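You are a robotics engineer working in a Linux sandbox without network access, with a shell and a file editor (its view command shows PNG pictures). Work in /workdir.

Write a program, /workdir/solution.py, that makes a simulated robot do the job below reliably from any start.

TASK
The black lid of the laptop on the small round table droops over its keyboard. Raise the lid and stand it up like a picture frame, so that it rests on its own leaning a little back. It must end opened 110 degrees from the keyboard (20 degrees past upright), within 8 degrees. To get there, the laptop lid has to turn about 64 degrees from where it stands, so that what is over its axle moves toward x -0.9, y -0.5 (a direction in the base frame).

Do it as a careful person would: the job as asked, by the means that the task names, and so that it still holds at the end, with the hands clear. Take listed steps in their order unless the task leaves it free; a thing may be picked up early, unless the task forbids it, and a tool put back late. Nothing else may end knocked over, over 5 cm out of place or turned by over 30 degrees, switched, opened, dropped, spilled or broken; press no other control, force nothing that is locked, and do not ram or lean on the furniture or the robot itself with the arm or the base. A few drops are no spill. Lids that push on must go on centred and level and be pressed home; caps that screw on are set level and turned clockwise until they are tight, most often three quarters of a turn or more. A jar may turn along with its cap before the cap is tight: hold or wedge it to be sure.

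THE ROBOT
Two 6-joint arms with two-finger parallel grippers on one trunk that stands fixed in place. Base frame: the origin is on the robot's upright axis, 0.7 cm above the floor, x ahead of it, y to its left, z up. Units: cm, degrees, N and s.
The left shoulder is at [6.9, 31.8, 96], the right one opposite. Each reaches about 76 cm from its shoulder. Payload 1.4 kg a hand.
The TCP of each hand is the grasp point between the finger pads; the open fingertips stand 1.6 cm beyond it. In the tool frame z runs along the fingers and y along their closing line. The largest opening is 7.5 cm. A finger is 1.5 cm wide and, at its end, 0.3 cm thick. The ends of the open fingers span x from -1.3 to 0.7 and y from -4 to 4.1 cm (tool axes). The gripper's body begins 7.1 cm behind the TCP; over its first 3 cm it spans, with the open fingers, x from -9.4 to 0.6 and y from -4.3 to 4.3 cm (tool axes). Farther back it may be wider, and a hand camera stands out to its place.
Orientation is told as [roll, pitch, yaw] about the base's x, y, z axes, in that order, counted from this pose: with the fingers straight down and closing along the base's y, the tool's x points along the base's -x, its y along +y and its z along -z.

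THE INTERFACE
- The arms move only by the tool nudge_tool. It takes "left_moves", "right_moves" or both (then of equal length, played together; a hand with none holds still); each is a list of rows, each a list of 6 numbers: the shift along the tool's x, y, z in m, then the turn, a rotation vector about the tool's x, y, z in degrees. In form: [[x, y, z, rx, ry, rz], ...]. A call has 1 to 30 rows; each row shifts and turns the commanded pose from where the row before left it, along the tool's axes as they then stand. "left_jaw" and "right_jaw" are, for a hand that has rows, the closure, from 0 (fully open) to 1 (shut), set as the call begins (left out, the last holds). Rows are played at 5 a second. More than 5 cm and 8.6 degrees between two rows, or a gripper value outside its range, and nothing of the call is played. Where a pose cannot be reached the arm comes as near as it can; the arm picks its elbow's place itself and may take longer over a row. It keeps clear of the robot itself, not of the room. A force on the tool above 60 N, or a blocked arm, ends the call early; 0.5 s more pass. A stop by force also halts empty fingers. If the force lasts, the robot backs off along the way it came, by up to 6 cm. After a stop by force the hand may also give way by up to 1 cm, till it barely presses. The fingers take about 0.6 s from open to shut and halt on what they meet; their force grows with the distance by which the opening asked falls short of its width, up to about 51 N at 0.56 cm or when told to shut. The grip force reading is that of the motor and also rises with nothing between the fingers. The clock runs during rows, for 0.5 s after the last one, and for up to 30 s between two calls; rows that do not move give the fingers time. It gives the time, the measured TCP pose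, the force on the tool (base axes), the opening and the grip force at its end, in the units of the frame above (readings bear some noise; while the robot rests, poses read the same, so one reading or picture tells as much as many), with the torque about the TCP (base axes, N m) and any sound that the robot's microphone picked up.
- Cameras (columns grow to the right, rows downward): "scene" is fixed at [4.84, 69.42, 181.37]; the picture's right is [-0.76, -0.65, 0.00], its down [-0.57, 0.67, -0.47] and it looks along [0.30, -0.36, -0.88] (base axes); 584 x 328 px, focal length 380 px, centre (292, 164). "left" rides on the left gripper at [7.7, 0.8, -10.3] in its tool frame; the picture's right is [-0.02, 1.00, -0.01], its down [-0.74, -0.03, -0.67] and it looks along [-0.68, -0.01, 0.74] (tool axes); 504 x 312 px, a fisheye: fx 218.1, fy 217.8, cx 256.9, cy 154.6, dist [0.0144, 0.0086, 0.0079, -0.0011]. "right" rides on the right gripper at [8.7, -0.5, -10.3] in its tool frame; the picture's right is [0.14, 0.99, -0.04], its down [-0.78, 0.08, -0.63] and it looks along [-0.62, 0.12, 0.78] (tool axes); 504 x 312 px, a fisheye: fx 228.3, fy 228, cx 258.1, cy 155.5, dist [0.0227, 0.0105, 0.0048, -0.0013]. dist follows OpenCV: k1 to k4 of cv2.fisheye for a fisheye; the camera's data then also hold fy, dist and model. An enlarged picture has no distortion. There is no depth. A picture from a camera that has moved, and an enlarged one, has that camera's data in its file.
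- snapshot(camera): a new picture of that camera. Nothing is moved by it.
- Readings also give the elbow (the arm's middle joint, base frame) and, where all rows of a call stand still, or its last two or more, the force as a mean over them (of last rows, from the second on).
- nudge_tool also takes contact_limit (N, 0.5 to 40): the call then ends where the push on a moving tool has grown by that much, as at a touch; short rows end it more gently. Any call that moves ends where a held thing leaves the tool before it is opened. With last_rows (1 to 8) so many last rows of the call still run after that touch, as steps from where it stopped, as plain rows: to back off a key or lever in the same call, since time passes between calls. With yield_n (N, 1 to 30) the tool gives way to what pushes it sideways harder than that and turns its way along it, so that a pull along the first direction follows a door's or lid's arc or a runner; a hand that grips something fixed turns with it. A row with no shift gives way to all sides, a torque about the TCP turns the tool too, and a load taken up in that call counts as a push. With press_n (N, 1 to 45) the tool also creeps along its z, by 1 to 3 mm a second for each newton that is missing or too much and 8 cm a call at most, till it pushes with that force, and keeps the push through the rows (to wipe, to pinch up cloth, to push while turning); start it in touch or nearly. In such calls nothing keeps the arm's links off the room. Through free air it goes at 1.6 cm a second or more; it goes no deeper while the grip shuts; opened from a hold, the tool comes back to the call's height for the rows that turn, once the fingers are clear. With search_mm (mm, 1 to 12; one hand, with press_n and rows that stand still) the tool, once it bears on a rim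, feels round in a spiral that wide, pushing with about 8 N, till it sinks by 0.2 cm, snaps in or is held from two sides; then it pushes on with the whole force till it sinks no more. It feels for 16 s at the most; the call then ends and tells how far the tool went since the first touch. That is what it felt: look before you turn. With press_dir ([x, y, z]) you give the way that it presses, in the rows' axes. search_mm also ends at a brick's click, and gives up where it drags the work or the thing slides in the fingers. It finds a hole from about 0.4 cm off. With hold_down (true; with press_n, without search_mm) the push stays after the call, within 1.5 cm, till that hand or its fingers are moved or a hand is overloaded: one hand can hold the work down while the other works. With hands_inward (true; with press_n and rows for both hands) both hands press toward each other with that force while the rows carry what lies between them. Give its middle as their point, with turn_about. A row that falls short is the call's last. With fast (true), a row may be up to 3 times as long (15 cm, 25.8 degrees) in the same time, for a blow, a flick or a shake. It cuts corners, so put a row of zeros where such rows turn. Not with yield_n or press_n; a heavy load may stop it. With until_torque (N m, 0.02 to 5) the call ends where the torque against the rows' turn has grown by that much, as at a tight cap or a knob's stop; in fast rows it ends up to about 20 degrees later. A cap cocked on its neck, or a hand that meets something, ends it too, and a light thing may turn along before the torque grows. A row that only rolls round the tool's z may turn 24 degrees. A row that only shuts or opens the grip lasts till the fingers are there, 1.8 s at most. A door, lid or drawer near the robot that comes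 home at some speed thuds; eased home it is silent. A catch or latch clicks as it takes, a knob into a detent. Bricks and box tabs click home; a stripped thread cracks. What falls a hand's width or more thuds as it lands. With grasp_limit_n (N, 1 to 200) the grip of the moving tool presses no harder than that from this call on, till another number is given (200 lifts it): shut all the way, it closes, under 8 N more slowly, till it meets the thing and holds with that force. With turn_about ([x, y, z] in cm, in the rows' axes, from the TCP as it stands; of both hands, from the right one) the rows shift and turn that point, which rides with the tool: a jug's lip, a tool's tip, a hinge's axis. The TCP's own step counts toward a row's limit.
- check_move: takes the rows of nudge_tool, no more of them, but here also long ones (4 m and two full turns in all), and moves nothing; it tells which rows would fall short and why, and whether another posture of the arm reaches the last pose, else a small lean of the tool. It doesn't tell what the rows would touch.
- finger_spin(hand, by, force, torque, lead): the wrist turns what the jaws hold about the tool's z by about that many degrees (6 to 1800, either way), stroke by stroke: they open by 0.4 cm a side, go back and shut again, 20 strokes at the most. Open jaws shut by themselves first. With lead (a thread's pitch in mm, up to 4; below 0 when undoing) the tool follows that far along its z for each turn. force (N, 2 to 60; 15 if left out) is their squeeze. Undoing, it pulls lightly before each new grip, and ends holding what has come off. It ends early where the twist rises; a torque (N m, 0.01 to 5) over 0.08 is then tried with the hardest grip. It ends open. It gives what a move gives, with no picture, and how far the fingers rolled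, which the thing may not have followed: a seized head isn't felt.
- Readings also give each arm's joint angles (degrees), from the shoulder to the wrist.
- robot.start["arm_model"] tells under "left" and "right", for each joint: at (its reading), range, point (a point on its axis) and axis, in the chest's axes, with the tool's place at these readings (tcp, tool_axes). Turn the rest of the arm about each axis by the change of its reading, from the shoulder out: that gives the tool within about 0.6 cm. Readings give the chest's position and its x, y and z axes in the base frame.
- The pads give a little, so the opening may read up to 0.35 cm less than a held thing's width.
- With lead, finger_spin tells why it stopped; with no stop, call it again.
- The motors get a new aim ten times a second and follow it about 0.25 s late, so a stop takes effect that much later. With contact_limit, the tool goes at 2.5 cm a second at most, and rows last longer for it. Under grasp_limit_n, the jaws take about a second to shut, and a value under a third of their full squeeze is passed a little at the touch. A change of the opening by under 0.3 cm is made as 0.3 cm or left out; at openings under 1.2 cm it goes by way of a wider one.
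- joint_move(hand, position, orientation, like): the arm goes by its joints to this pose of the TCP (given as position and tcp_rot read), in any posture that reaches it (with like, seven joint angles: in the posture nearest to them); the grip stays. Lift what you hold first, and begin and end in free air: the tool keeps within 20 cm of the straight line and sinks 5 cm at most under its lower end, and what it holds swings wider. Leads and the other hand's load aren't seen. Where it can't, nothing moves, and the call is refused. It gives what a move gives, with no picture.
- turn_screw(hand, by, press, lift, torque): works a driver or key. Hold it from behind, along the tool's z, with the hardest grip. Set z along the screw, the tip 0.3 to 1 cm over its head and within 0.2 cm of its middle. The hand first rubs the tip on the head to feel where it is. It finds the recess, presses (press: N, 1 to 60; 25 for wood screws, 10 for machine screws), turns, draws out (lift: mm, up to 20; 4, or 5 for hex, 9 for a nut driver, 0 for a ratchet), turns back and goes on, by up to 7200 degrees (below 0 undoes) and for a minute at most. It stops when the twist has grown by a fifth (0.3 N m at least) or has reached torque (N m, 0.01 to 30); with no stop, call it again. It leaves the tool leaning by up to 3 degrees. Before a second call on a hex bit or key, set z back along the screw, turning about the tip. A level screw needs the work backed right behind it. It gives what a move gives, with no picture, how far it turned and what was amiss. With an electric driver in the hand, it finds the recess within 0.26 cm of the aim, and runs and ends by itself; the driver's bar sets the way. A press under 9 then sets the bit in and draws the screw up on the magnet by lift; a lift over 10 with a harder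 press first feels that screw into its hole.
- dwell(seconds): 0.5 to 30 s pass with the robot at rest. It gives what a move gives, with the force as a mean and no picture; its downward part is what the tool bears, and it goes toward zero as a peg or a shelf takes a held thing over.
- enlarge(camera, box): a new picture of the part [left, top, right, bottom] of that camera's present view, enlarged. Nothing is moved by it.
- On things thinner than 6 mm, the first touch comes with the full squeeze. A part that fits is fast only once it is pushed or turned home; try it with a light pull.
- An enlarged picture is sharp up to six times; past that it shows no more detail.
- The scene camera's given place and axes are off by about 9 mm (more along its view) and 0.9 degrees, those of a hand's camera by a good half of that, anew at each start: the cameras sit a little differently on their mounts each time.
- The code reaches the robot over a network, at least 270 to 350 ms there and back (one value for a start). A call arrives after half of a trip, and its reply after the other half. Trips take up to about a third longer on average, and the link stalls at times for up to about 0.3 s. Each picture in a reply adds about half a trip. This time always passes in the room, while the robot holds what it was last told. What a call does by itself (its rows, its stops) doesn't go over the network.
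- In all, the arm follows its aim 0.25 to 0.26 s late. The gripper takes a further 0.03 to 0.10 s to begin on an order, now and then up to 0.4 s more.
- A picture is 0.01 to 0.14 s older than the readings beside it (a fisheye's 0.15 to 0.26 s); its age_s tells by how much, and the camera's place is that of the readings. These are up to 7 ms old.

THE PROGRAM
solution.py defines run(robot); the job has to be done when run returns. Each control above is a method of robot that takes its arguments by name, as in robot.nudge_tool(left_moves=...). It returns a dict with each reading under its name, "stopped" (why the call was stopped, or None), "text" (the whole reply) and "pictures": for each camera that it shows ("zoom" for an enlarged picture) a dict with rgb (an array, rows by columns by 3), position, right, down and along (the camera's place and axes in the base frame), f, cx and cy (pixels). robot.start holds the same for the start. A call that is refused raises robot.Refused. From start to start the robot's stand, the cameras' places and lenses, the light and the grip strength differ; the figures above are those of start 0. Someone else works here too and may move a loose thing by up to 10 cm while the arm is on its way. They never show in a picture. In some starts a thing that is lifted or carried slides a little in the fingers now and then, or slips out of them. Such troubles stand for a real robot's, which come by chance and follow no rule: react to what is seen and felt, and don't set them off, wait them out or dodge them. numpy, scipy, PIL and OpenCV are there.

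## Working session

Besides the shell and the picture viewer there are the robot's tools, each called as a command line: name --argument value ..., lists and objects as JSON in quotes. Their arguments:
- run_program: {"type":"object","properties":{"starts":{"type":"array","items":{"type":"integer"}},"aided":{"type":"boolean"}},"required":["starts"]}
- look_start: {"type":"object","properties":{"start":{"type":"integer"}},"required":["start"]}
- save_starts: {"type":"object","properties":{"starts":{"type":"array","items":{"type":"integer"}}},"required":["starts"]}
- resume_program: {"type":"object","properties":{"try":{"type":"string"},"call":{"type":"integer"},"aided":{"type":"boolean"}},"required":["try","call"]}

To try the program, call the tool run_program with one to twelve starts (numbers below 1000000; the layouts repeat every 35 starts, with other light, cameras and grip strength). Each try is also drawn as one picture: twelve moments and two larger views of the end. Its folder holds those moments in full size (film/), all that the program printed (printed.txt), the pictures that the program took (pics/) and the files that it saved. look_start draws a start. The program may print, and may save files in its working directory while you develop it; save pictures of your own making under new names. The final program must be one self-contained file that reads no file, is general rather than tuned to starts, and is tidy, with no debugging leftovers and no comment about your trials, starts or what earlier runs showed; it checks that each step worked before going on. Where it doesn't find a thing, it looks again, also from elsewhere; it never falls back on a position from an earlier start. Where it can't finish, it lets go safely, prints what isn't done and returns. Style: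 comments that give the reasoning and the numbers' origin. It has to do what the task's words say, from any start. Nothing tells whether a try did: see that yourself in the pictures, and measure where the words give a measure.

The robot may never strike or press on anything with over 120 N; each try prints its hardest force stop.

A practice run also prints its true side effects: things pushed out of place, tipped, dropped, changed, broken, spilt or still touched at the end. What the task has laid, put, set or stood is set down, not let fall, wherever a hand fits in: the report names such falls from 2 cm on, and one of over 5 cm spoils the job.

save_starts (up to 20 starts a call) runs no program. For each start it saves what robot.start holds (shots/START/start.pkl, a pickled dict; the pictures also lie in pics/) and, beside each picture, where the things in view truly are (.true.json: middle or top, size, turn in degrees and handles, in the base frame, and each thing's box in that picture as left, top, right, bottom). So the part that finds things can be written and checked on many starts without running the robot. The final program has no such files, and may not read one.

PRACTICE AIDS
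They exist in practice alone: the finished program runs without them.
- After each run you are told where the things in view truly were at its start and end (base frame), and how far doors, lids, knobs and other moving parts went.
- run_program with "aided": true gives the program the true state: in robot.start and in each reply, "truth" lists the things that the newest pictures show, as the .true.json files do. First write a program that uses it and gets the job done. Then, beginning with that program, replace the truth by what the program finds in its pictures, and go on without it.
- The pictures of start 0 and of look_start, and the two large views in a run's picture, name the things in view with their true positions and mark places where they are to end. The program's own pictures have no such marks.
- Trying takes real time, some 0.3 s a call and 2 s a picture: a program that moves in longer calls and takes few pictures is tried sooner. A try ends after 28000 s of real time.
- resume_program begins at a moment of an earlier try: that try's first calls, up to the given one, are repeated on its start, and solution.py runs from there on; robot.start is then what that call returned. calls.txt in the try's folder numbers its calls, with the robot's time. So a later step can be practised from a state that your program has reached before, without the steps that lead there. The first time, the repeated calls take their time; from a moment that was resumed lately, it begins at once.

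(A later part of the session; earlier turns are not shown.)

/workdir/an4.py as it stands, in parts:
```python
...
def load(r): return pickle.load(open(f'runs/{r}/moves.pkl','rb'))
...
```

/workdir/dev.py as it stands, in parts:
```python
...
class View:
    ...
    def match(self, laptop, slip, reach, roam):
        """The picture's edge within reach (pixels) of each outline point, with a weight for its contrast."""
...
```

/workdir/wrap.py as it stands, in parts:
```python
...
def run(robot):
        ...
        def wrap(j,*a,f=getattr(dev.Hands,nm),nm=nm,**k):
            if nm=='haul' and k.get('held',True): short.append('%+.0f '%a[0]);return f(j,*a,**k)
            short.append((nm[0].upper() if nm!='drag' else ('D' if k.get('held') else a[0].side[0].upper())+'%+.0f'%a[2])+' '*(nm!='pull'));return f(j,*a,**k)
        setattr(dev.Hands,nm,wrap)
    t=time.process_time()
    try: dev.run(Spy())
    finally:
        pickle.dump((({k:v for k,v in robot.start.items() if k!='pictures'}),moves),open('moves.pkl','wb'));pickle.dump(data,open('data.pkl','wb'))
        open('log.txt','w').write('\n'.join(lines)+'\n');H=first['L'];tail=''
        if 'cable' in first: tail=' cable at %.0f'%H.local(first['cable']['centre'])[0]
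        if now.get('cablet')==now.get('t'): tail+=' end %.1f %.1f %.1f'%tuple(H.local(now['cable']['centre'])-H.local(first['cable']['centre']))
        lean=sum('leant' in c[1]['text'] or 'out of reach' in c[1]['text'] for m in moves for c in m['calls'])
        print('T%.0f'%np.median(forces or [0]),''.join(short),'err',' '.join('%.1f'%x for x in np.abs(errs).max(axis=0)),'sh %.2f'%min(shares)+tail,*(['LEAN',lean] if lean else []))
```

run_program --starts '[90,93,94,96,98,99,102,104,107,111,119,120]'

```text
start 90: the program ran to its end; ended at 14 s after 6 calls; force stops 0; side effects: none; picture: runs/050_start90/film.png
truly, at the start (base frame, cm): laptop lid middle [58.2, -6.2, 84.1], turned to 55.0 degrees (shut 0.0, open 130.0); parts carton middle [49.6, 26.3, 78.1], turned 101.0 degrees; parts box lid middle [53.6, 17.7, 77.8], turned 107.0 degrees; small parts box middle [53.6, 17.7, 75.5], turned 107.0 degrees; adapter lead middle [58.6, -28.0, 73.4]; laptop cable plug middle [58.0, -21.9, 73.9], turned 169.0 degrees; small screwdriver middle [31.3, -6.3, 73.8], turned 108.0 degrees; water bottle middle [67.7, 17.0, 86.7], turned 78.0 degrees; bottle cap middle [67.7, 17.0, 101.6], turned 78.0 degrees; small screwdriver middle [28.8, 2.0, 73.8], turned -71.0 degrees; usb cable middle [70.4, -18.4, 73.7]; laptop middle [63.6, -7.2, 73.9], turned 169.0 degrees
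truly, at the end (base frame, cm): laptop lid middle [58.2, -6.2, 84.1], turned to 55.0 degrees (shut 0.0, open 130.0); small screwdriver middle [28.8, 2.0, 73.8], turned -71.0 degrees; small screwdriver middle [31.3, -6.3, 73.8], turned 108.0 degrees
truly, parts that move: laptop lid turns from 0 (shut) to 130 (open) degrees: 55 at the start, 55 to 55 on the way, 55 at the end
Not done: the left arm has not got where it was sent. The lid was last at 90 degrees, and the laptop 0 cm from its place.

start 93: the program ran to its end; ended at 225 s after 119 calls; force stops 0; side effects: none; picture: runs/050_start93/film.png
truly, at the start (base frame, cm): laptop lid middle [60.1, -1.8, 83.6], turned to 48.0 degrees (shut 0.0, open 130.0); parts carton middle [55.0, 30.7, 78.4], turned 114.0 degrees; parts box lid middle [53.0, 20.0, 78.1], turned 101.0 degrees; small parts box middle [53.0, 20.0, 75.8], turned 101.0 degrees; adapter lead middle [60.9, -23.4, 73.7]; small screwdriver middle [33.5, -2.2, 74.1], turned 146.0 degrees; water bottle middle [68.7, 19.2, 87.0], turned 142.0 degrees; small screwdriver middle [29.2, 7.1, 74.1], turned -43.0 degrees; usb adapter middle [65.6, -26.0, 70.5], turned 14.0 degrees; bottle cap middle [68.7, 19.2, 101.9], turned 142.0 degrees; laptop middle [64.4, -2.3, 74.2], turned 173.0 degrees; usb cable middle [72.3, -11.5, 74.0]
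truly, at the end (base frame, cm): laptop lid middle [48.4, 0.0, 85.1], turned to 112.7 degrees (shut 0.0, open 130.0); bottle cap middle [68.7, 19.2, 101.9], turned 142.0 degrees; laptop cable plug middle [60.0, -17.2, 74.2], turned 172.0 degrees; adapter lead middle [60.9, -23.3, 73.7]; water bottle middle [68.7, 19.2, 87.0], turned 142.0 degrees; parts box lid middle [53.0, 20.0, 78.1], turned 101.0 degrees; usb adapter middle [65.5, -26.1, 70.4], turned 16.0 degrees
truly, parts that move: laptop lid turns from 0 (shut) to 130 (open) degrees: 48 at the start, 47.6 to 112.7 on the way, 112.7 at the end
Done: the lid stands at 113 degrees.

start 94: the program ran to its end; ended at 194 s after 106 calls; force stops 0; side effects: none; picture: runs/050_start94/film.png
truly, at the start (base frame, cm): laptop lid middle [58.4, 2.1, 84.1], turned to 55.0 degrees (shut 0.0, open 130.0); parts carton middle [49.0, 33.8, 78.1], turned 96.0 degrees; parts box lid middle [53.6, 24.3, 77.8], turned 110.0 degrees; small parts box middle [53.6, 24.3, 75.5], turned 110.0 degrees; adapter lead middle [59.1, -19.7, 73.5]; water bottle middle [66.0, 22.1, 86.7], turned 77.0 degrees; laptop cable plug middle [58.5, -13.6, 73.9], turned 170.0 degrees; small screwdriver middle [30.5, 8.5, 73.9], turned -74.0 degrees; bottle cap middle [66.0, 22.1, 101.6], turned 77.0 degrees; usb adapter middle [63.6, -22.6, 70.2], turned 13.0 degrees; small screwdriver middle [29.4, 0.2, 73.9], turned 101.0 degrees; laptop middle [63.8, 1.2, 73.9], turned 170.0 degrees
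truly, at the end (base frame, cm): laptop lid middle [48.4, 3.9, 85.1], turned to 108.7 degrees (shut 0.0, open 130.0); bottle cap middle [66.0, 22.1, 101.6], turned 77.0 degrees; adapter lead middle [59.2, -19.6, 73.4]; laptop cable plug middle [58.5, -13.5, 73.9], turned 170.0 degrees; water bottle middle [66.0, 22.1, 86.7], turned 77.0 degrees; parts box lid middle [53.6, 24.3, 77.8], turned 110.0 degrees; usb adapter middle [63.4, -22.6, 69.8], turned 12.0 degrees
truly, parts that move: laptop lid turns from 0 (shut) to 130 (open) degrees: 55 at the start, 54.7 to 108.7 on the way, 108.7 at the end
Done: the lid stands at 109 degrees.

start 96: the program ran to its end; ended at 203 s after 111 calls; force stops 0; side effects: none; picture: runs/050_start96/film.png
truly, at the start (base frame, cm): laptop lid middle [58.4, 3.5, 84.8], turned to 48.6 degrees (shut 0.0, open 130.0); parts box lid middle [52.0, 26.1, 79.3], turned 99.0 degrees; small parts box middle [52.0, 26.1, 77.0], turned 99.0 degrees; parts carton middle [53.4, 36.5, 79.4], turned 103.0 degrees; adapter lead middle [59.2, -18.1, 74.9]; small screwdriver middle [25.3, 13.0, 75.4], turned -61.0 degrees; water bottle middle [67.7, 26.0, 88.2], turned 43.0 degrees; laptop cable plug middle [58.2, -12.1, 75.4], turned 172.0 degrees; usb adapter middle [63.8, -20.7, 71.7], turned 14.0 degrees; small screwdriver middle [28.8, -2.5, 75.4], turned 142.0 degrees; bottle cap middle [67.7, 26.0, 103.1], turned 43.0 degrees; laptop middle [62.8, 2.9, 75.4], turned 172.0 degrees; supplies carton middle [42.4, -60.5, 55.9], turned 94.0 degrees; supplies carton middle [24.9, -63.1, 62.2], turned 95.0 degrees
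truly, at the end (base frame, cm): laptop lid middle [46.4, 4.8, 86.3], turned to 112.8 degrees (shut 0.0, open 130.0); bottle cap middle [67.7, 26.0, 103.1], turned 43.0 degrees; laptop cable plug middle [58.2, -12.1, 75.4], turned 173.0 degrees; adapter lead middle [59.2, -18.1, 74.9]; parts box lid middle [52.0, 26.1, 79.3], turned 99.0 degrees; water bottle middle [67.7, 26.0, 88.2], turned 43.0 degrees; laptop power key middle [56.0, 16.1, 76.2], slid to -0.0 (shut 0.0, open 0.1)
truly, parts that move: laptop lid turns from 0 (shut) to 130 (open) degrees: 48.6 at the start, 48.3 to 112.8 on the way, 112.8 at the end; laptop power key slides from 0 (shut) to 1 (open) mm: -0 at the start, -0 to -0 on the way, -0 at the end
Done: the lid stands at 113 degrees.

start 98: the program ran to its end; ended at 757 s after 414 calls; force stops 0; side effects: cable plug on the floor; usb cable on the floor; cable plug was pushed out of place; laptop was pushed out of place; usb cable was pushed out of place; picture: runs/050_start98/film.png
truly, at the start (base frame, cm): laptop lid middle [57.8, -9.6, 84.5], turned to 55.0 degrees (shut 0.0, open 130.0); parts carton middle [56.3, 23.0, 78.5], turned 100.0 degrees; adapter lead middle [56.2, -31.3, 73.8]; laptop cable plug middle [56.2, -25.2, 74.3], turned 164.0 degrees; parts box lid middle [55.8, 13.1, 78.2], turned 107.0 degrees; small parts box middle [55.8, 13.1, 75.9], turned 107.0 degrees; small screwdriver middle [33.3, -9.6, 74.2], turned 44.0 degrees; small screwdriver middle [33.4, 6.5, 74.2], turned -76.0 degrees; laptop middle [63.1, -11.1, 74.3], turned 164.0 degrees; usb cable middle [69.8, -21.5, 74.0]; water bottle middle [69.5, 10.9, 87.1], turned 68.0 degrees; bottle cap middle [69.5, 10.9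, 102.0], turned 68.0 degrees
truly, at the end (base frame, cm): laptop lid middle [31.4, -9.6, 85.7], turned to 105.4 degrees (shut 0.0, open 130.0); laptop cable plug middle [44.7, -24.3, 74.3], turned -176.0 degrees; adapter lead middle [45.9, -30.5, 73.7]
truly, parts that move: laptop lid turns from 0 (shut) to 130 (open) degrees: 55 at the start, 54.7 to 105.4 on the way, 105.4 at the end; laptop power key slides from 0 (shut) to 1 (open) mm: -0 at the start, -0 to -0 on the way, -0 at the end
A step was halted: the fingers have missed the lid
A step was halted: the fingers have missed the lid
A step was halted: the fingers have missed the lid
A step was halted: the fingers have missed the lid
A step was halted: the fingers have missed the lid
Not done: the laptop does not go where it is led. The lid was last at 106 degrees, and the laptop 17 cm from its place.

start 99: the program ran to its end; ended at 502 s after 274 calls; force stops 0; side effects: none; picture: runs/050_start99/film.png
truly, at the start (base frame, cm): laptop lid middle [59.6, -1.2, 85.4], turned to 55.0 degrees (shut 0.0, open 130.0); parts carton middle [49.3, 29.5, 78.9], turned 125.0 degrees; parts box lid middle [53.1, 21.1, 79.1], turned 117.0 degrees; small parts box middle [53.1, 21.1, 76.9], turned 117.0 degrees; small screwdriver middle [29.5, 14.1, 75.2], turned -64.0 degrees; adapter lead middle [61.6, -22.9, 74.8]; small screwdriver middle [31.2, -8.0, 75.2], turned 71.0 degrees; water bottle middle [68.0, 19.5, 88.1], turned 95.0 degrees; usb adapter middle [66.3, -25.6, 71.6], turned 16.0 degrees; bottle cap middle [68.0, 19.5, 102.9], turned 95.0 degrees; laptop middle [65.0, -1.8, 75.2], turned 173.0 degrees; usb cable middle [75.4, -11.1, 74.8]
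truly, at the end (base frame, cm): laptop lid middle [46.8, 0.8, 86.1], turned to 112.7 degrees (shut 0.0, open 130.0); bottle cap middle [68.0, 19.5, 102.9], turned 95.0 degrees; adapter lead middle [58.2, -22.8, 75.0]; laptop cable plug middle [58.1, -16.5, 75.3], turned 172.0 degrees; water bottle middle [68.0, 19.5, 88.1], turned 95.0 degrees; parts box lid middle [53.1, 21.1, 79.1], turned 117.0 degrees; usb adapter middle [61.7, -27.0, 71.8], turned 14.0 degrees; laptop middle [62.9, -1.6, 75.2], turned 172.0 degrees
truly, parts that move: laptop lid turns from 0 (shut) to 130 (open) degrees: 55 at the start, 54.6 to 117.8 on the way, 112.7 at the end; laptop power key slides from 0 (shut) to 1 (open) mm: -0 at the start, -0 to -0 on the way, -0 at the end
Done: the lid stands at 113 degrees.

start 102: the program ran to its end; ended at 205 s after 106 calls; force stops 0; side effects: none; picture: runs/050_start102/film.png
truly, at the start (base frame, cm): laptop lid middle [59.1, 3.9, 84.4], turned to 52.1 degrees (shut 0.0, open 130.0); parts box lid middle [51.9, 26.4, 78.4], turned 85.0 degrees; parts carton middle [52.6, 36.0, 78.6], turned 108.0 degrees; small parts box middle [51.9, 26.4, 76.2], turned 85.0 degrees; small screwdriver middle [33.0, 11.9, 74.5], turned -44.0 degrees; adapter lead middle [60.1, -17.8, 74.1]; water bottle middle [68.6, 25.7, 87.4], turned 54.0 degrees; usb adapter middle [64.7, -20.5, 70.8], turned 14.0 degrees; bottle cap middle [68.6, 25.7, 102.2], turned 54.0 degrees; small screwdriver middle [32.2, -2.7, 74.5], turned 91.0 degrees; usb cable middle [69.2, -9.2, 74.6]; laptop middle [64.1, 3.2, 74.5], turned 172.0 degrees; supplies carton middle [25.2, -62.4, 61.4], turned 94.0 degrees
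truly, at the end (base frame, cm): laptop lid middle [48.5, 5.5, 85.6], turned to 110.2 degrees (shut 0.0, open 130.0); bottle cap middle [68.6, 25.7, 102.2], turned 54.0 degrees; adapter lead middle [60.1, -17.9, 74.0]; laptop cable plug middle [59.3, -11.8, 74.6], turned 172.0 degrees; water bottle middle [68.6, 25.7, 87.4], turned 54.0 degrees; usb cable middle [69.2, -8.9, 74.7]; parts box lid middle [51.9, 26.4, 78.4], turned 85.0 degrees; usb adapter middle [64.8, -20.9, 71.1], turned 12.0 degrees
truly, parts that move: laptop lid turns from 0 (shut) to 130 (open) degrees: 52.1 at the start, 51.7 to 110.2 on the way, 110.2 at the end
Done: the lid stands at 111 degrees.

start 104: the program ran to its end; ended at 209 s after 113 calls; force stops 0; side effects: none; picture: runs/050_start104/film.png
truly, at the start (base frame, cm): laptop lid middle [65.5, 0.5, 83.4], turned to 48.7 degrees (shut 0.0, open 130.0); parts carton middle [52.3, 31.9, 77.6], turned 138.0 degrees; small screwdriver middle [34.5, 15.8, 73.8], turned -51.0 degrees; parts box lid middle [59.6, 24.8, 77.8], turned 77.0 degrees; small parts box middle [59.6, 24.8, 75.5], turned 77.0 degrees; small screwdriver middle [39.2, -4.4, 73.8], turned 128.0 degrees; adapter lead middle [65.8, -21.1, 73.5]; water bottle middle [72.7, 22.0, 86.7], turned 105.0 degrees; usb adapter middle [70.3, -23.9, 70.3], turned 14.0 degrees; bottle cap middle [72.7, 22.0, 101.6], turned 105.0 degrees
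truly, at the end (base frame, cm): laptop lid middle [53.7, 2.4, 84.7], turned to 113.9 degrees (shut 0.0, open 130.0); bottle cap middle [72.7, 22.0, 101.6], turned 105.0 degrees; laptop cable plug middle [65.0, -15.1, 73.9], turned 171.0 degrees; adapter lead middle [65.8, -21.1, 73.5]; water bottle middle [72.7, 22.0, 86.7], turned 105.0 degrees; parts box lid middle [59.6, 24.8, 77.8], turned 77.0 degrees; usb adapter middle [70.3, -23.9, 70.2], turned 13.0 degrees; laptop power key middle [64.0, 13.2, 74.7], slid to -0.0 (shut 0.0, open 0.1)
truly, parts that move: laptop lid turns from 0 (shut) to 130 (open) degrees: 48.7 at the start, 48.3 to 113.9 on the way, 113.9 at the end; laptop power key slides from 0 (shut) to 1 (open) mm: -0 at the start, -0 to -0 on the way, -0 at the end
Done: the lid stands at 114 degrees.

start 107: the program ran to its end; ended at 458 s after 249 calls; force stops 0; side effects: none; picture: runs/050_start107/film.png
truly, at the start (base frame, cm): laptop lid middle [55.1, -2.6, 86.1], turned to 62.3 degrees (shut 0.0, open 130.0); parts carton middle [52.1, 30.3, 79.6], turned 106.0 degrees; parts box lid middle [52.8, 19.7, 79.1], turned 96.0 degrees; small parts box middle [52.8, 19.7, 76.8], turned 96.0 degrees; adapter lead middle [55.3, -24.7, 74.7]; small screwdriver middle [30.2, 12.9, 75.2], turned -124.0 degrees; usb adapter middle [59.6, -27.9, 71.5], turned 7.0 degrees; small screwdriver middle [32.6, -3.1, 75.2], turned 127.0 degrees; water bottle middle [68.9, 19.3, 88.0], turned 139.0 degrees; usb cable middle [67.7, -16.5, 75.0]; bottle cap middle [68.9, 19.3, 102.9], turned 139.0 degrees; laptop middle [61.6, -4.3, 75.2], turned 165.0 degrees
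truly, at the end (base frame, cm): laptop lid middle [44.1, 0.5, 86.2], turned to 111.4 degrees (shut 0.0, open 130.0); bottle cap middle [68.9, 19.3, 102.9], turned 139.0 degrees; adapter lead middle [51.4, -24.5, 74.8]; laptop cable plug middle [52.3, -18.3, 75.2], turned 162.0 degrees; parts box lid middle [52.8, 19.7, 79.1], turned 96.0 degrees; water bottle middle [68.9, 19.3, 88.0], turned 139.0 degrees; usb adapter middle [54.1, -28.9, 71.0], turned -7.0 degrees; laptop power key middle [55.5, 9.8, 76.0], slid to -0.0 (shut 0.0, open 0.1)
truly, parts that move: laptop lid turns from 0 (shut) to 130 (open) degrees: 62.3 at the start, 61.7 to 111.6 on the way, 111.4 at the end; laptop power key slides from 0 (shut) to 1 (open) mm: -0 at the start, -0 to -0 on the way, -0 at the end
Done: the lid stands at 112 degrees.

start 111: the program ran to its end; ended at 110 s after 59 calls; force stops 0; side effects: none; picture: runs/050_start111/film.png
truly, at the start (base frame, cm): laptop lid middle [57.8, 0.8, 86.0], turned to 64.7 degrees (shut 0.0, open 130.0); parts carton middle [49.5, 31.5, 78.9], turned 115.0 degrees; parts box lid middle [52.5, 22.2, 78.8], turned 100.0 degrees; small parts box middle [52.5, 22.2, 76.5], turned 100.0 degrees; small screwdriver middle [28.2, 12.4, 74.8], turned -104.0 degrees; adapter lead middle [62.1, -21.1, 74.4]; water bottle middle [69.7, 21.0, 87.7], turned 104.0 degrees; small screwdriver middle [34.4, 2.1, 74.8], turned 83.0 degrees; bottle cap middle [69.7, 21.0, 102.6], turned 104.0 degrees; usb cable middle [72.9, -9.8, 74.7]; laptop middle [64.9, 0.1, 74.9], turned 175.0 degrees
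truly, at the end (base frame, cm): laptop lid middle [48.7, 1.6, 85.8], turned to 112.3 degrees (shut 0.0, open 130.0); bottle cap middle [69.7, 21.0, 102.6], turned 104.0 degrees; laptop cable plug middle [60.9, -15.1, 74.9], turned 175.0 degrees; adapter lead middle [62.1, -21.1, 74.4]; water bottle middle [69.7, 21.0, 87.7], turned 104.0 degrees; parts box lid middle [52.5, 22.2, 78.8], turned 100.0 degrees; laptop power key middle [58.0, 13.1, 75.7], slid to -0.0 (shut 0.0, open 0.1); usb adapter middle [66.9, -23.5, 71.2], turned 17.0 degrees
truly, parts that move: laptop lid turns from 0 (shut) to 130 (open) degrees: 64.7 at the start, 63.8 to 112.3 on the way, 112.3 at the end; laptop power key slides from 0 (shut) to 1 (open) mm: -0 at the start, -0 to -0 on the way, -0 at the end
Done: the lid stands at 113 degrees.

start 119: the program ran to its end; ended at 275 s after 140 calls; force stops 0; side effects: none; picture: runs/050_start119/film.png
truly, at the start (base frame, cm): laptop lid middle [61.4, -0.7, 85.6], turned to 57.7 degrees (shut 0.0, open 130.0); parts carton middle [56.5, 31.9, 79.2], turned 97.0 degrees; parts box lid middle [57.7, 21.9, 79.1], turned 110.0 degrees; small parts box middle [57.7, 21.9, 76.8], turned 110.0 degrees; adapter lead middle [61.5, -22.6, 74.7]; small screwdriver middle [33.7, 7.5, 75.0], turned -97.0 degrees; water bottle middle [69.2, 21.4, 88.0], turned 46.0 degrees; small screwdriver middle [36.2, 1.1, 75.0], turned 103.0 degrees; bottle cap middle [69.2, 21.4, 102.8], turned 46.0 degrees; laptop middle [67.1, -2.0, 75.1], turned 167.0 degrees; usb cable middle [74.8, -12.6, 74.8]
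truly, at the end (base frame, cm): laptop lid middle [51.3, 1.7, 86.0], turned to 112.9 degrees (shut 0.0, open 130.0); bottle cap middle [69.2, 21.4, 102.8], turned 46.0 degrees; laptop cable plug middle [61.1, -16.5, 75.2], turned 167.0 degrees; adapter lead middle [61.5, -22.6, 74.7]; water bottle middle [69.2, 21.4, 88.0], turned 46.0 degrees; parts box lid middle [57.7, 21.9, 79.1], turned 110.0 degrees
truly, parts that move: laptop lid turns from 0 (shut) to 130 (open) degrees: 57.7 at the start, 57.4 to 123 on the way, 112.9 at the end; laptop power key slides from 0 (shut) to 1 (open) mm: -0 at the start, -0 to -0 on the way, -0 at the end
Done: the lid stands at 113 degrees.

start 120: the program ran to its end; ended at 401 s after 222 calls; force stops 0; side effects: none; picture: runs/050_start120/film.png
truly, at the start (base frame, cm): laptop lid middle [58.0, -0.4, 85.2], turned to 62.0 degrees (shut 0.0, open 130.0); parts box lid middle [53.9, 21.3, 78.3], turned 119.0 degrees; small parts box middle [53.9, 21.3, 76.0], turned 119.0 degrees; parts carton middle [60.7, 29.4, 78.3], turned 133.0 degrees; adapter lead middle [59.5, -22.4, 73.9]; small screwdriver middle [32.6, 9.7, 74.3], turned -18.0 degrees; water bottle middle [67.4, 21.5, 87.2], turned 129.0 degrees; small screwdriver middle [33.2, -4.9, 74.3], turned 47.0 degrees; bottle cap middle [67.4, 21.5, 102.1], turned 129.0 degrees; usb cable middle [72.1, -12.0, 74.1]; laptop middle [64.5, -1.7, 74.4], turned 169.0 degrees
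truly, at the end (base frame, cm): laptop lid middle [46.2, 2.4, 85.5], turned to 109.4 degrees (shut 0.0, open 130.0); bottle cap middle [67.4, 21.5, 102.1], turned 129.0 degrees; adapter lead middle [56.7, -21.4, 74.4]; laptop cable plug middle [56.7, -14.9, 74.4], turned 171.0 degrees; usb adapter middle [59.8, -26.5, 71.4], turned 15.0 degrees; water bottle middle [67.4, 21.5, 87.2], turned 129.0 degrees; parts box lid middle [54.0, 21.6, 78.3], turned 120.0 degrees
truly, parts that move: laptop lid turns from 0 (shut) to 130 (open) degrees: 62 at the start, 61.7 to 109.4 on the way, 109.4 at the end; laptop power key slides from 0 (shut) to 1 (open) mm: -0 at the start, -0 to -0 on the way, -0 at the end
Done: the lid stands at 110 degrees.
```

```bash
cd /workdir && cat runs/050_start90/calls.txt | cut -c1-600; ls runs/050_start90 runs/050_start90/pics
```

```text
1 2.4 s nudge_tool
2 4.7 s nudge_tool
3 9.0 s nudge_tool
4 11.4 s nudge_tool
5 12.5 s nudge_tool
6 13.5 s nudge_tool
runs/050_start90:
calls.txt
film
film.png
pics
printed.txt
solution.py

runs/050_start90/pics:
000_left.json
000_left.png
000_right.json
000_right.png
000_scene.json
000_scene.png
```

View /workdir/runs/050_start90/film.png

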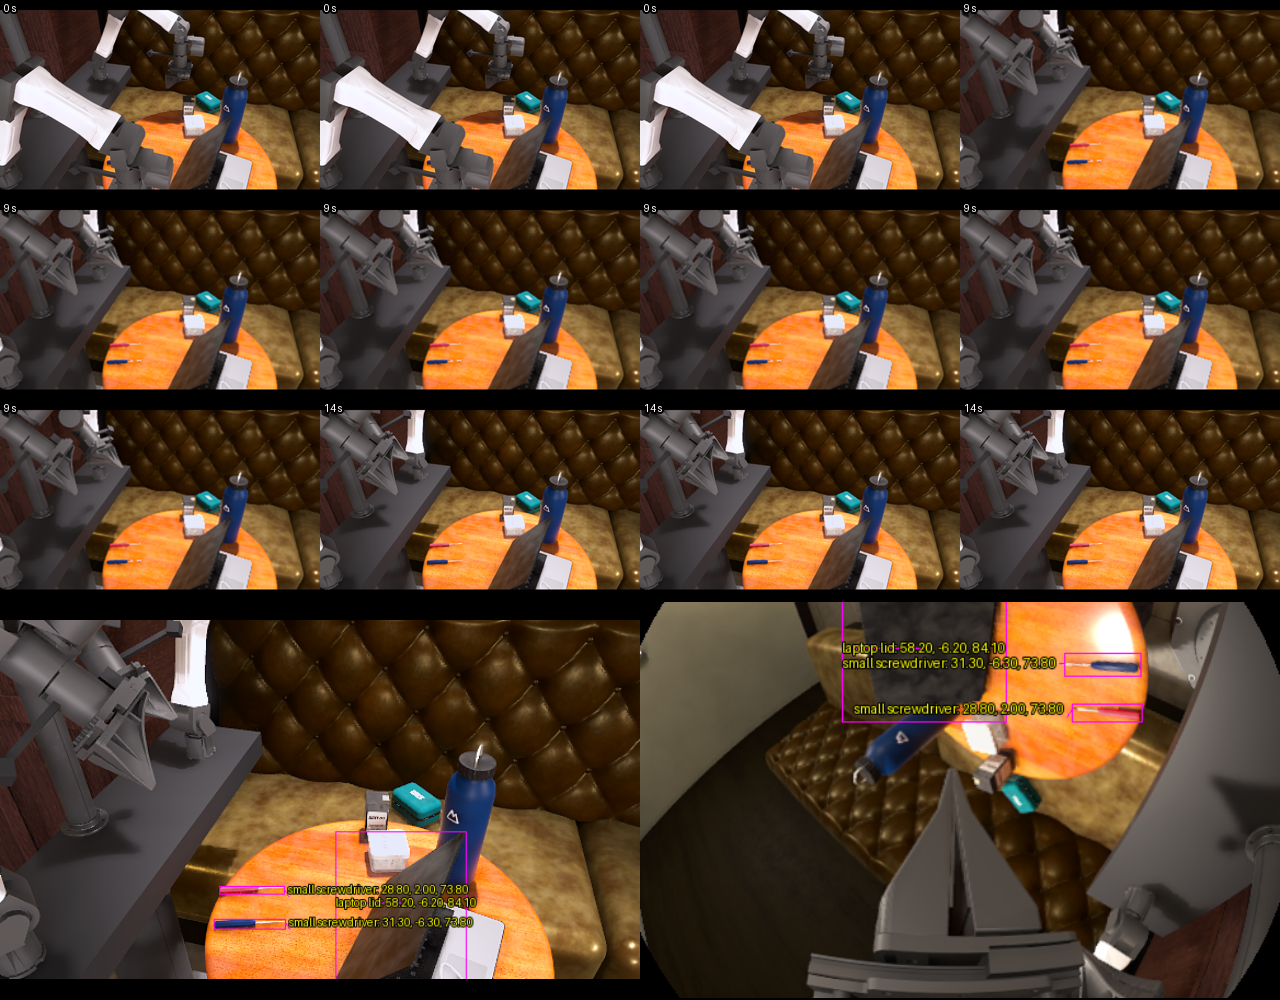

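View /workdir/runs/050_start98/film.png

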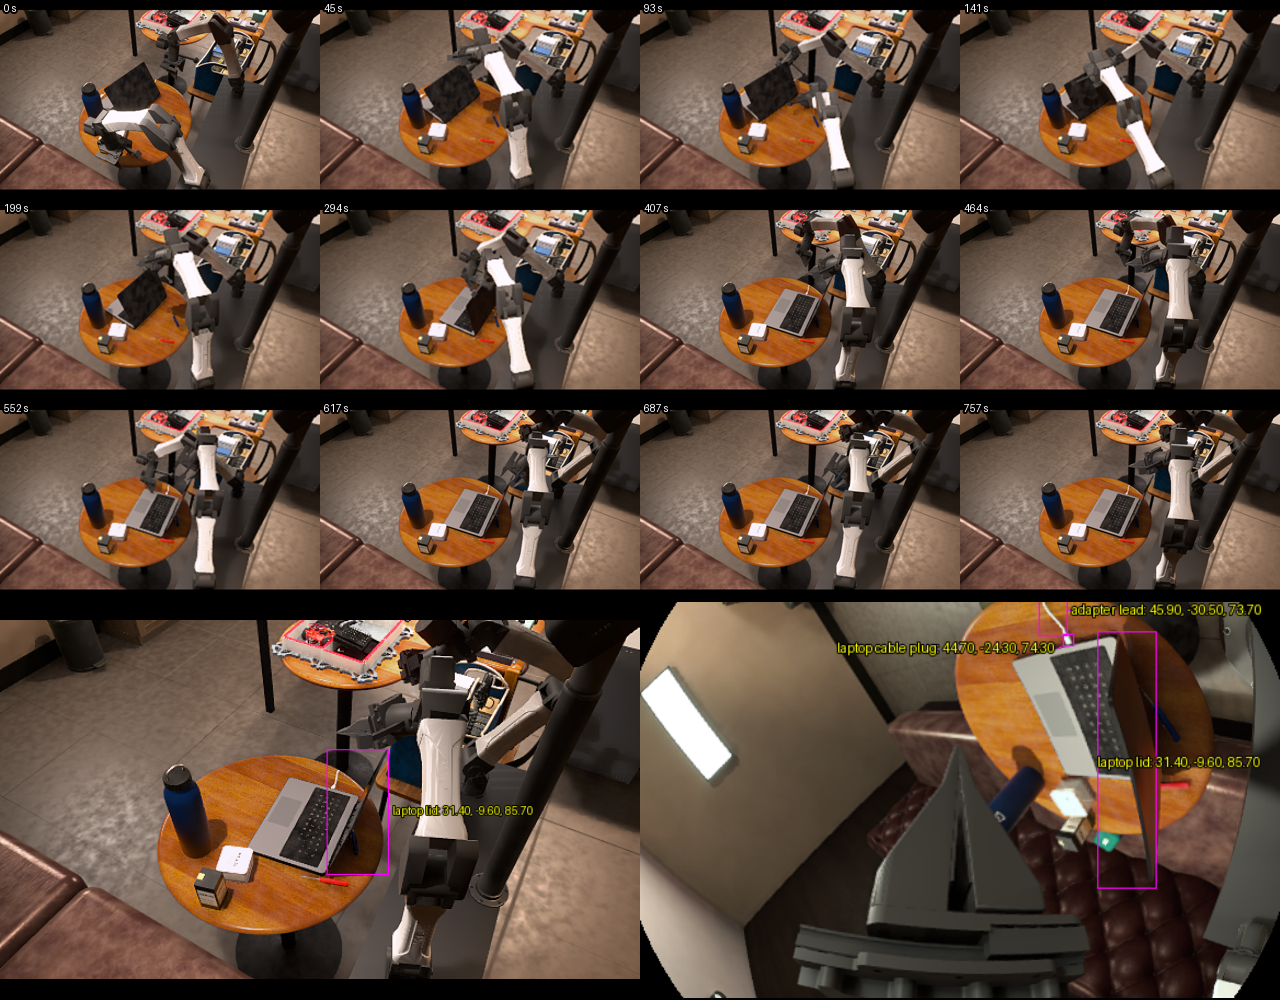

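```bash
cd /workdir && cp final.py final_v2.py && sed -i "s/H=first\['L'\];tail=''/H=first.get('L');tail=''/" wrap.py && cp wrap.py solution.py && cat an8.py an14.py an15.py
```

```text
import pickle,sys,numpy as np,dev
np.set_printoptions(suppress=True,linewidth=200)
S=lambda v:' '.join('%.0f'%x for x in v)
r,a,b=sys.argv[1],int(sys.argv[2]),int(sys.argv[3])
st,M=pickle.load(open(f'runs/{r}/moves.pkl','rb'))
for i,m in enumerate(M):
    if not a<=m['line']<b or not m['calls']:continue
    kw,rep=m['calls'][-1]
    print(i,m['line'],'t%.0f'%rep['time'],{k:(round(v,2)) for k,v in kw.items() if 'moves' not in k},'n',len(kw.get('left_moves') or kw['right_moves']),*[f"{s[0]} aim {S(q)} j {S(np.array(rep[s+'_joint angles'])[dev.JOINTS])} w{rep[s+'_width']}" for s,q in m['goals'].items()],(rep['stopped'] or '')[:60])
import pickle,sys,numpy as np,dev
from lib import lidframe
d='runs/'+sys.argv[1];st,moves=pickle.load(open(d+'/moves.pkl','rb'));data=pickle.load(open(d+'/data.pkl','rb'));log=open(d+'/log.txt').read().splitlines()+['end']
H=dev.Laptop.of(data[0]['true']);R=dev.Arm(st,'right');a,b=int(sys.argv[2]),int(sys.argv[3]);thr=float(sys.argv[4]) if len(sys.argv)>4 else -1
f=lambda v:' '.join('%.1f'%x for x in v).replace('-0.0','0').replace('0.0','0');c0=t0=last=None
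for i,m in enumerate(moves):
    if not m['calls']: continue
    r=m['calls'][-1][1];R.read(r);R.aim=m['goals'].get('right',m['before']['right'][0])
    if not r.get('lid'): continue
    O,ff,h,th=lidframe(r['lid']);L=dev.Laptop(O,dev.bearing(ff),th);t=dev.bearing(L.local(r['lid']['handles'][0])[::2])-th;t0=t if t0 is None else t0
    c=H.local(r['cable']['centre']) if r.get('cable') else None
    if c0 is None: c0=c
    c=np.zeros(3) if c is None else c-c0
    if a<=m['line']<=b and (last is None or np.linalg.norm(c-last)>thr):
        last=c;print(i,' '.join(log[m['line']].split()[:5]),'| lid %.0f tilt %.0f roll %.0f'%(th,t-t0,np.degrees(h[2])),f((H.local(L.world(dev.CENTRE))-dev.CENTRE)[:2]),'y%.0f'%(L.yaw-H.yaw),'| tip',f(L.local(R.place(R.bent(),dev.lower_tip(R.width)))),'| cable',f(c))
import pickle,re,glob,sys
for d in sorted(glob.glob('runs/0[3-9]*_start*')):
    if d[5:]<sys.argv[1]: continue
    try: st,M=pickle.load(open(d+'/moves.pkl','rb'));log=open(d+'/log.txt').read().splitlines()+['end']
    except Exception: continue
    seen={}
    for i,m in enumerate(M):
        for kw,r in m['calls']:
            for l in r['text'].splitlines():
                if re.match(r'(time|left_|right_|chest|(left|right) joints allow)',l): continue
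                k=re.sub(r'-?\d[\d.]*','#',l);k=re.sub(r'out of reach.*\(row #: ([^;]*).*',r'\1',k)[:48]
                seen.setdefault(k,[]).append((i,log[m['line']].split()[0],float((re.findall(r'-?\d[\d.]*',l) or [0])[-1])))
    for k,v in seen.items(): print(d[5:],k,len(v),'calls %d-%d'%(v[0][0],v[-1][0]),*{x[1] for x in v},'max',max(x[2] for x in v))
```

run_program --starts '[90,98]' --aided true

```text
start 90: the program crashed; ended at 14 s after 6 calls; force stops 0; side effects: none; picture: runs/051_start90/film.png
truly, at the start (base frame, cm): laptop lid middle [58.2, -6.2, 84.1], turned to 55.0 degrees (shut 0.0, open 130.0); parts carton middle [49.6, 26.3, 78.1], turned 101.0 degrees; parts box lid middle [53.6, 17.7, 77.8], turned 107.0 degrees; small parts box middle [53.6, 17.7, 75.5], turned 107.0 degrees; adapter lead middle [58.6, -28.0, 73.4]; laptop cable plug middle [58.0, -21.9, 73.9], turned 169.0 degrees; small screwdriver middle [31.3, -6.3, 73.8], turned 108.0 degrees; water bottle middle [67.7, 17.0, 86.7], turned 78.0 degrees; bottle cap middle [67.7, 17.0, 101.6], turned 78.0 degrees; small screwdriver middle [28.8, 2.0, 73.8], turned -71.0 degrees; usb cable middle [70.4, -18.4, 73.7]; laptop middle [63.6, -7.2, 73.9], turned 169.0 degrees
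truly, at the end (base frame, cm): laptop lid middle [58.2, -6.2, 84.1], turned to 55.0 degrees (shut 0.0, open 130.0); small screwdriver middle [28.8, 2.0, 73.8], turned -71.0 degrees; small screwdriver middle [31.3, -6.3, 73.8], turned 108.0 degrees
truly, parts that move: laptop lid turns from 0 (shut) to 130 (open) degrees: 55 at the start, 55 to 55 on the way, 55 at the end
Not done: the left arm has not got where it was sent. The lid was last at 90 degrees, and the laptop 0 cm from its place.
Traceback (most recent call last):
  File "solution.py", line 67, in run
    if 'cable' in first: tail=' cable at %.0f'%H.local(first['cable']['centre'])[0]
                                               ^^^^^^^
AttributeError: 'NoneType' object has no attribute 'local'

start 98: the program ran to its end; ended at 579 s after 313 calls; force stops 0; side effects: cable plug was pushed out of place; laptop was pushed out of place; picture: runs/051_start98/film.png
truly, at the start (base frame, cm): laptop lid middle [57.8, -9.6, 84.5], turned to 55.0 degrees (shut 0.0, open 130.0); parts carton middle [56.3, 23.0, 78.5], turned 100.0 degrees; adapter lead middle [56.2, -31.3, 73.8]; laptop cable plug middle [56.2, -25.2, 74.3], turned 164.0 degrees; parts box lid middle [55.8, 13.1, 78.2], turned 107.0 degrees; small parts box middle [55.8, 13.1, 75.9], turned 107.0 degrees; small screwdriver middle [33.3, -9.6, 74.2], turned 44.0 degrees; small screwdriver middle [33.4, 6.5, 74.2], turned -76.0 degrees; laptop middle [63.1, -11.1, 74.3], turned 164.0 degrees; usb cable middle [69.8, -21.5, 74.0]; water bottle middle [69.5, 10.9, 87.1], turned 68.0 degrees; bottle cap middle [69.5, 10.9, 102.0], turned 68.0 degrees
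truly, at the end (base frame, cm): laptop lid middle [33.4, -7.9, 85.7], turned to 105.0 degrees (shut 0.0, open 130.0); laptop cable plug middle [44.9, -24.0, 74.3], turned 177.0 degrees; adapter lead middle [45.7, -30.3, 73.9]; bottle cap middle [69.5, 10.9, 102.0], turned 68.0 degrees; small screwdriver middle [32.7, -9.9, 74.2], turned 35.0 degrees
truly, parts that move: laptop lid turns from 0 (shut) to 130 (open) degrees: 55 at the start, 54.7 to 105 on the way, 105 at the end; laptop power key slides from 0 (shut) to 1 (open) mm: -0 at the start, -0 to -0 on the way, -0 at the end
Not done: the hinge is too stiff for the hold that the hands can get. The lid was last at 105 degrees, and the laptop 15 cm from its place.
T26 55(0 0)0|W 64(2 0)-4^3|64(2 0)-4c[2 -1 0]|D-2 64(-6 0)4|64(-6 0)4c[1 -2 -1]|D-4 64(-13 -2)7|P64(-13 -2)7c[-1 -4 -1]|-4 104(-15 -2)13|P104(-15 -2)13c[-1 -4 -1]|-8 104(-15 -2)13|P104(-15 -2)13c[-1 -4 -1]|-8 104(-15 -2)13|P104(-15 -2)13c[-1 -4 -1]|-8 105(-15 -2)13|P105(-15 -2)13c[-1 -4 -1]|-8 105(-15 -2)13| err 0.6 1.1 0.1 0.7 2.3 sh 0.56 cable at 21 LEAN 2
```

```bash
cd /workdir && python an8.py 051_start90 0 5; python - <<'EOF'
import pickle,numpy as np,dev
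st,M=pickle.load(open('runs/051_start90/moves.pkl','rb'))
print(st['left_joint angles'],st['right_joint angles'],st['left_position'],st['arm_model']['left']['range'])
import re
for m in M:
    for kw,r in m['calls']:
        print([l for l in r['text'].splitlines() if not re.match(r'(time|left_|right_|chest)',l)], r['left_position'], r['left_elbow'])
EOF
python an15.py 051; cat runs/051_start90/pics/000_scene.json
```

```text
0 0 t2 {'right_jaw': 1.0} n 8 r aim 27 -1 96 65 102 -19 j 26 -0 96 65 102 -19 w0.0 
1 0 t5 {'right_jaw': 1.0} n 7 r aim 54 -28 99 70 115 -37 j 54 -28 98 70 115 -37 w0.0 
2 0 t9 {'left_jaw': 1.0} n 17 l aim 67 -6 97 53 125 -32 j 67 -6 97 54 124 -32 w0.0 
3 0 t12 {'left_jaw': 1.0} n 16 l aim 134 -31 123 70 153 -77 j 99 -18 109 61 138 -54 w0.0 
4 0 t13 {'left_jaw': 1.0} n 5 l aim 116 -24 116 66 145 -65 j 99 -18 109 61 138 -54 w0.0 
5 0 t14 {'left_jaw': 1.0} n 5 l aim 134 -31 123 70 153 -77 j 99 -18 109 61 138 -54 w0.0 
[-0.3, 26.6, 0.0, 93.2, 59.8, 89.7, -0.2] [-0.3, 26.7, 0.0, 93.3, 59.7, 89.7, -0.2] [39.78, 30.13, 88.55] [[-148.0, 173.0], [-88.0, 118.0], [0.0, 0.0], [2.0, 175.0], [-88.0, 88.0], [2.0, 178.0], [-118.0, 118.0]]
["right joints allow a turn about the tool's z of: [140.0, -100.0]"] [39.78, 30.15, 88.55] [19.81, 30.09, 119.62]
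["right joints allow a turn about the tool's z of: [170.0, -80.0]"] [39.78, 30.16, 88.55] [19.81, 30.09, 119.62]
["left joints allow a turn about the tool's z of: [80.0, -160.0]"] [28.87, 4.56, 109.24] [5.68, 30.6, 122.29]
["left hand out of reach, approached as far as the arm can: row 8 (row 8: the arm would meet the robot's body; short by 0.3 cm and 2.0 degrees)", "left joints allow a turn about the tool's z of: [0.0, -190.0]", 'the left forearm leant on something, up to 5 N'] [16.82, 4.39, 111.07] [6.9, 36.03, 121.1]
["left hand out of reach, approached as far as the arm can: row 1 (row 1: the arm would meet the robot's body; short by 1.2 cm and 5.0 degrees)", "left joints allow a turn about the tool's z of: [0.0, -190.0]", 'the left forearm leant on something, up to 5 N'] [16.82, 4.39, 111.06] [6.9, 36.03, 121.1]
["left hand out of reach, approached as far as the arm can: row 1 (row 1: the arm would meet the robot's body; short by 1.0 cm and 5.0 degrees)", "left joints allow a turn about the tool's z of: [0.0, -190.0]", 'the left forearm leant on something, up to 5 N'] [16.82, 4.39, 111.06] [6.9, 36.03, 121.1]
{"position": [59.8, -60.84, 146.98], "right": [0.9656, 0.26, 0.0], "down": [0.1565, -0.5812, -0.7986], "along": [-0.2076, 0.7712, -0.6018], "f": 450.6, "cx": 292.0, "cy": 164.0, "age_s": 0.039}Traceback (most recent call last):
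  File "/workdir/an15.py", line 12, in <module>
    seen.setdefault(k,[]).append((i,log[m['line']].split()[0],float((re.findall(r'-?\d[\d.]*',l) or [0])[-1])))
                                    ~~~~~~~~~~~~~~~~~~~~~~^^^
IndexError: list index out of range
```

```bash
cd /workdir && cut -d'F' -f1 runs/051_start98/log.txt | cat -n | awk '$2!="wedge"' | sed -n 1,130p | cut -c1-110
```

```text
     1	sight 55(0 0)0 err [ 0.8 -0.7 -0.1  0.2  0.3] shares [0.82 0.84 0.63]
     2	sight 55(0 0)0 err [ 0.5 -0.7 -0.1  0.2  0.4] shares [0.86 0.74 0.78]
     3	sight 55(0 0)0 err [ 0.5 -0.7 -0.1  0.3  0.1] shares [0.88 0.77]
     4	seated st 0 f 144 h -114 z -2 w0.0 0.0 
    25	sight 64(2 0)-4 err [ 0.5 -0.5 -0.1  0.2  2.2] shares [0.77 0.69 0.75]
    26	sight 64(2 0)-4c[2 -1 0] err [ 0.6 -0.6 -0.1  0.2  2.3] shares [0.77 0.76]
    27	seated st 0 f 144 h -115 z -1 w0.0 0.0 
    28	straddled skew 67 est 68 r 263 w7.5 0.0 
    29	drag d 0 s 67 
    30	drag d 10 s 65 
    31	drag d 20 s 63 
    32	drag d 30 s 60 
    33	drag d 40 s 57 
    34	drag d 50 s 55 
    35	drag d 60 s 53 
    36	drag d 70 s 51 
    37	off  w7.5 0.0 
    38	sight 64(-6 0)4 err [ 0.3 -0.7 -0.1  0.4  0.2] shares [0.84 0.71 0.71]
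    39	sight 64(-6 0)4c[1 -2 -1] err [ 0.4 -0.9 -0.1  0.4  0.4] shares [0.87 0.72]
    40	seated st 0 f 143 h -114 z -3 w0.0 0.0 
    41	straddled skew 53 est 65 r 233 w7.5 0.0 
    42	drag d 0 s 53 
    43	drag d 10 s 51 
    44	drag d 20 s 50 
    45	drag d 30 s 48 
    46	drag d 40 s 47 
    47	drag d 50 s 45 
    48	drag d 57 s 44 
    49	off  w7.5 0.0 
    50	sight 64(-13 -2)7 err [ 0.4 -0.8 -0.1  0.3  0.6] shares [0.79 0.69 0.7 ]
    51	sight 64(-13 -2)7c[-1 -4 -1] err [ 0.5 -1.  -0.1  0.2  0.8] shares [0.82 0.69]
    52	seated st -1 f 163 h -118 z 1 w0.0 0.0 
    53	straddled skew 39 est 63 r 213 w7.5 0.0 
    54	pull s 37 T 0 est 63 r 213 f -3 h 1 z -4 w7.5 0.0 
    55	pull s 37 T 5 est 64 r 212 f -4 h 1 z -4 w7.5 0.0 
    56	pull s 40 T 9 est 64 r 215 f -1 h 2 z -3 w6.3 0.0 
    57	pull s 41 T 14 est 64 r 214 f -2 h 2 z -4 w6.1 0.0 
    58	pull s 40 T 18 est 65 r 213 f -2 h 3 z -4 w5.9 0.0 
    59	pull s 40 T 22 est 65 r 212 f -3 h 4 z -4 w5.9 0.0 
    60	pull s 39 T 26 est 67 r 210 f -4 h 5 z -4 w5.8 0.0 
    61	pull s 39 T 30 est 67 r 209 f -5 h 7 z -3 w5.7 0.0 
    62	pull s 39 T 34 est 68 r 207 f -6 h 10 z -2 w5.7 0.0 
    63	pull s 38 T 37 est 69 r 207 f -6 h 10 z -2 w5.6 0.0 
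    64	pull s 37 T 41 est 72 r 208 f -6 h 10 z -2 w5.0 0.0 
    65	pull s 35 T 41 est 75 r 208 f -7 h 9 z -3 w4.6 0.0 
    66	pull s 32 T 42 est 77 r 209 f -6 h 10 z -2 w4.5 0.0 
    67	pull s 31 T 44 est 80 r 210 f -5 h 10 z -2 w3.9 0.0 
    68	pull s 27 T 43 est 85 r 212 f -6 h 10 z -2 w3.2 0.0 
    69	pull s 23 T 41 est 90 r 214 f -6 h 10 z -2 w2.7 0.0 
    70	pull s 19 T 38 est 94 r 216 f -6 h 10 z -4 w2.4 0.0 
    71	pull s 16 T 37 est 103 r 218 f -5 h 10 z -4 w1.2 0.0 
    72	pull s 9 T 28 est 108 r 220 f -4 h 9 z -3 w1.0 0.0 
    73	pull s 6 T 25 est 110 r 222 f -5 h 8 z -4 w1.0 0.0 
    74	pull s 6 T 26 est 111 r 222 f -5 h 8 z -4 w1.0 0.0 
    75	ease est 112 w1.0 0.0 
    76	ease est 111 w1.0 0.0 
    77	off  w7.5 0.0 
    78	sight 104(-15 -2)13 err [ 0.1 -0.8 -0.1  0.6  0.3] shares [0.77 0.61 0.56]
    79	sight 104(-15 -2)13c[-1 -4 -1] err [ 0.2 -1.  -0.1  0.6  0.4] shares [0.78 0.57]
    80	seated st -1 f 163 h -116 z 0 w0.0 0.0 
    81	straddled skew 10 est 107 r 262 w7.5 0.0 
    82	pull s 8 T 0 est 109 r 268 f -2 h 0 z -4 w7.5 0.0 
    83	ease est 109 w7.5 0.0 
    84	ease est 109 w7.5 0.0 
    85	off  w7.5 0.0 
    86	sight 104(-15 -2)13 err [ 0.2 -0.9 -0.1  0.6  0.2] shares [0.78 0.62 0.59]
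    87	sight 104(-15 -2)13c[-1 -4 -1] err [ 0.3 -1.1 -0.1  0.7  0.3] shares [0.78 0.58]
    88	seated st -1 f 165 h -117 z 0 w0.0 0.0 
    89	straddled skew 10 est 108 r 263 w7.5 0.0 
    90	pull s 8 T 0 est 109 r 274 f -3 h 0 z -4 w7.5 0.0 
    91	ease est 109 w7.5 0.0 
    92	ease est 109 w7.5 0.0 
    93	off  w7.5 0.0 
    94	sight 104(-15 -2)13 err [ 0.1 -0.8 -0.1  0.7  0.2] shares [0.79 0.61 0.56]
    95	sight 104(-15 -2)13c[-1 -4 -1] err [ 0.2 -1.  -0.1  0.7  0.2] shares [0.79 0.56]
    96	seated st -1 f 162 h -116 z 1 w0.0 0.0 
    97	straddled skew 10 est 108 r 266 w7.5 0.0 
    98	pull s 8 T 0 est 110 r 274 f -4 h -0 z -5 w7.5 0.0 
    99	ease est 110 w7.5 0.0 
   100	ease est 110 w7.5 0.0 
   101	off  w7.5 0.0 
   102	sight 105(-15 -2)13 err [ 0.2 -0.9 -0.1  0.3  0.1] shares [0.79 0.62 0.56]
   103	sight 105(-15 -2)13c[-1 -4 -1] err [ 0.2 -1.1 -0.1  0.2  0.1] shares [0.78 0.56]
   104	seated st -1 f 165 h -115 z 0 w0.0 0.0 
   105	straddled skew 10 est 108 r 264 w7.5 0.0 
   106	pull s 8 T 0 est 110 r 271 f -3 h -0 z -4 w7.5 0.0 
   107	ease est 110 w7.5 0.0 
   108	ease est 110 w7.5 0.0 
   109	off  w7.5 0.0 
   110	sight 105(-15 -2)13 err [ 0.2 -0.8 -0.1  0.3  0.1] shares [0.8  0.61 0.56]
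```

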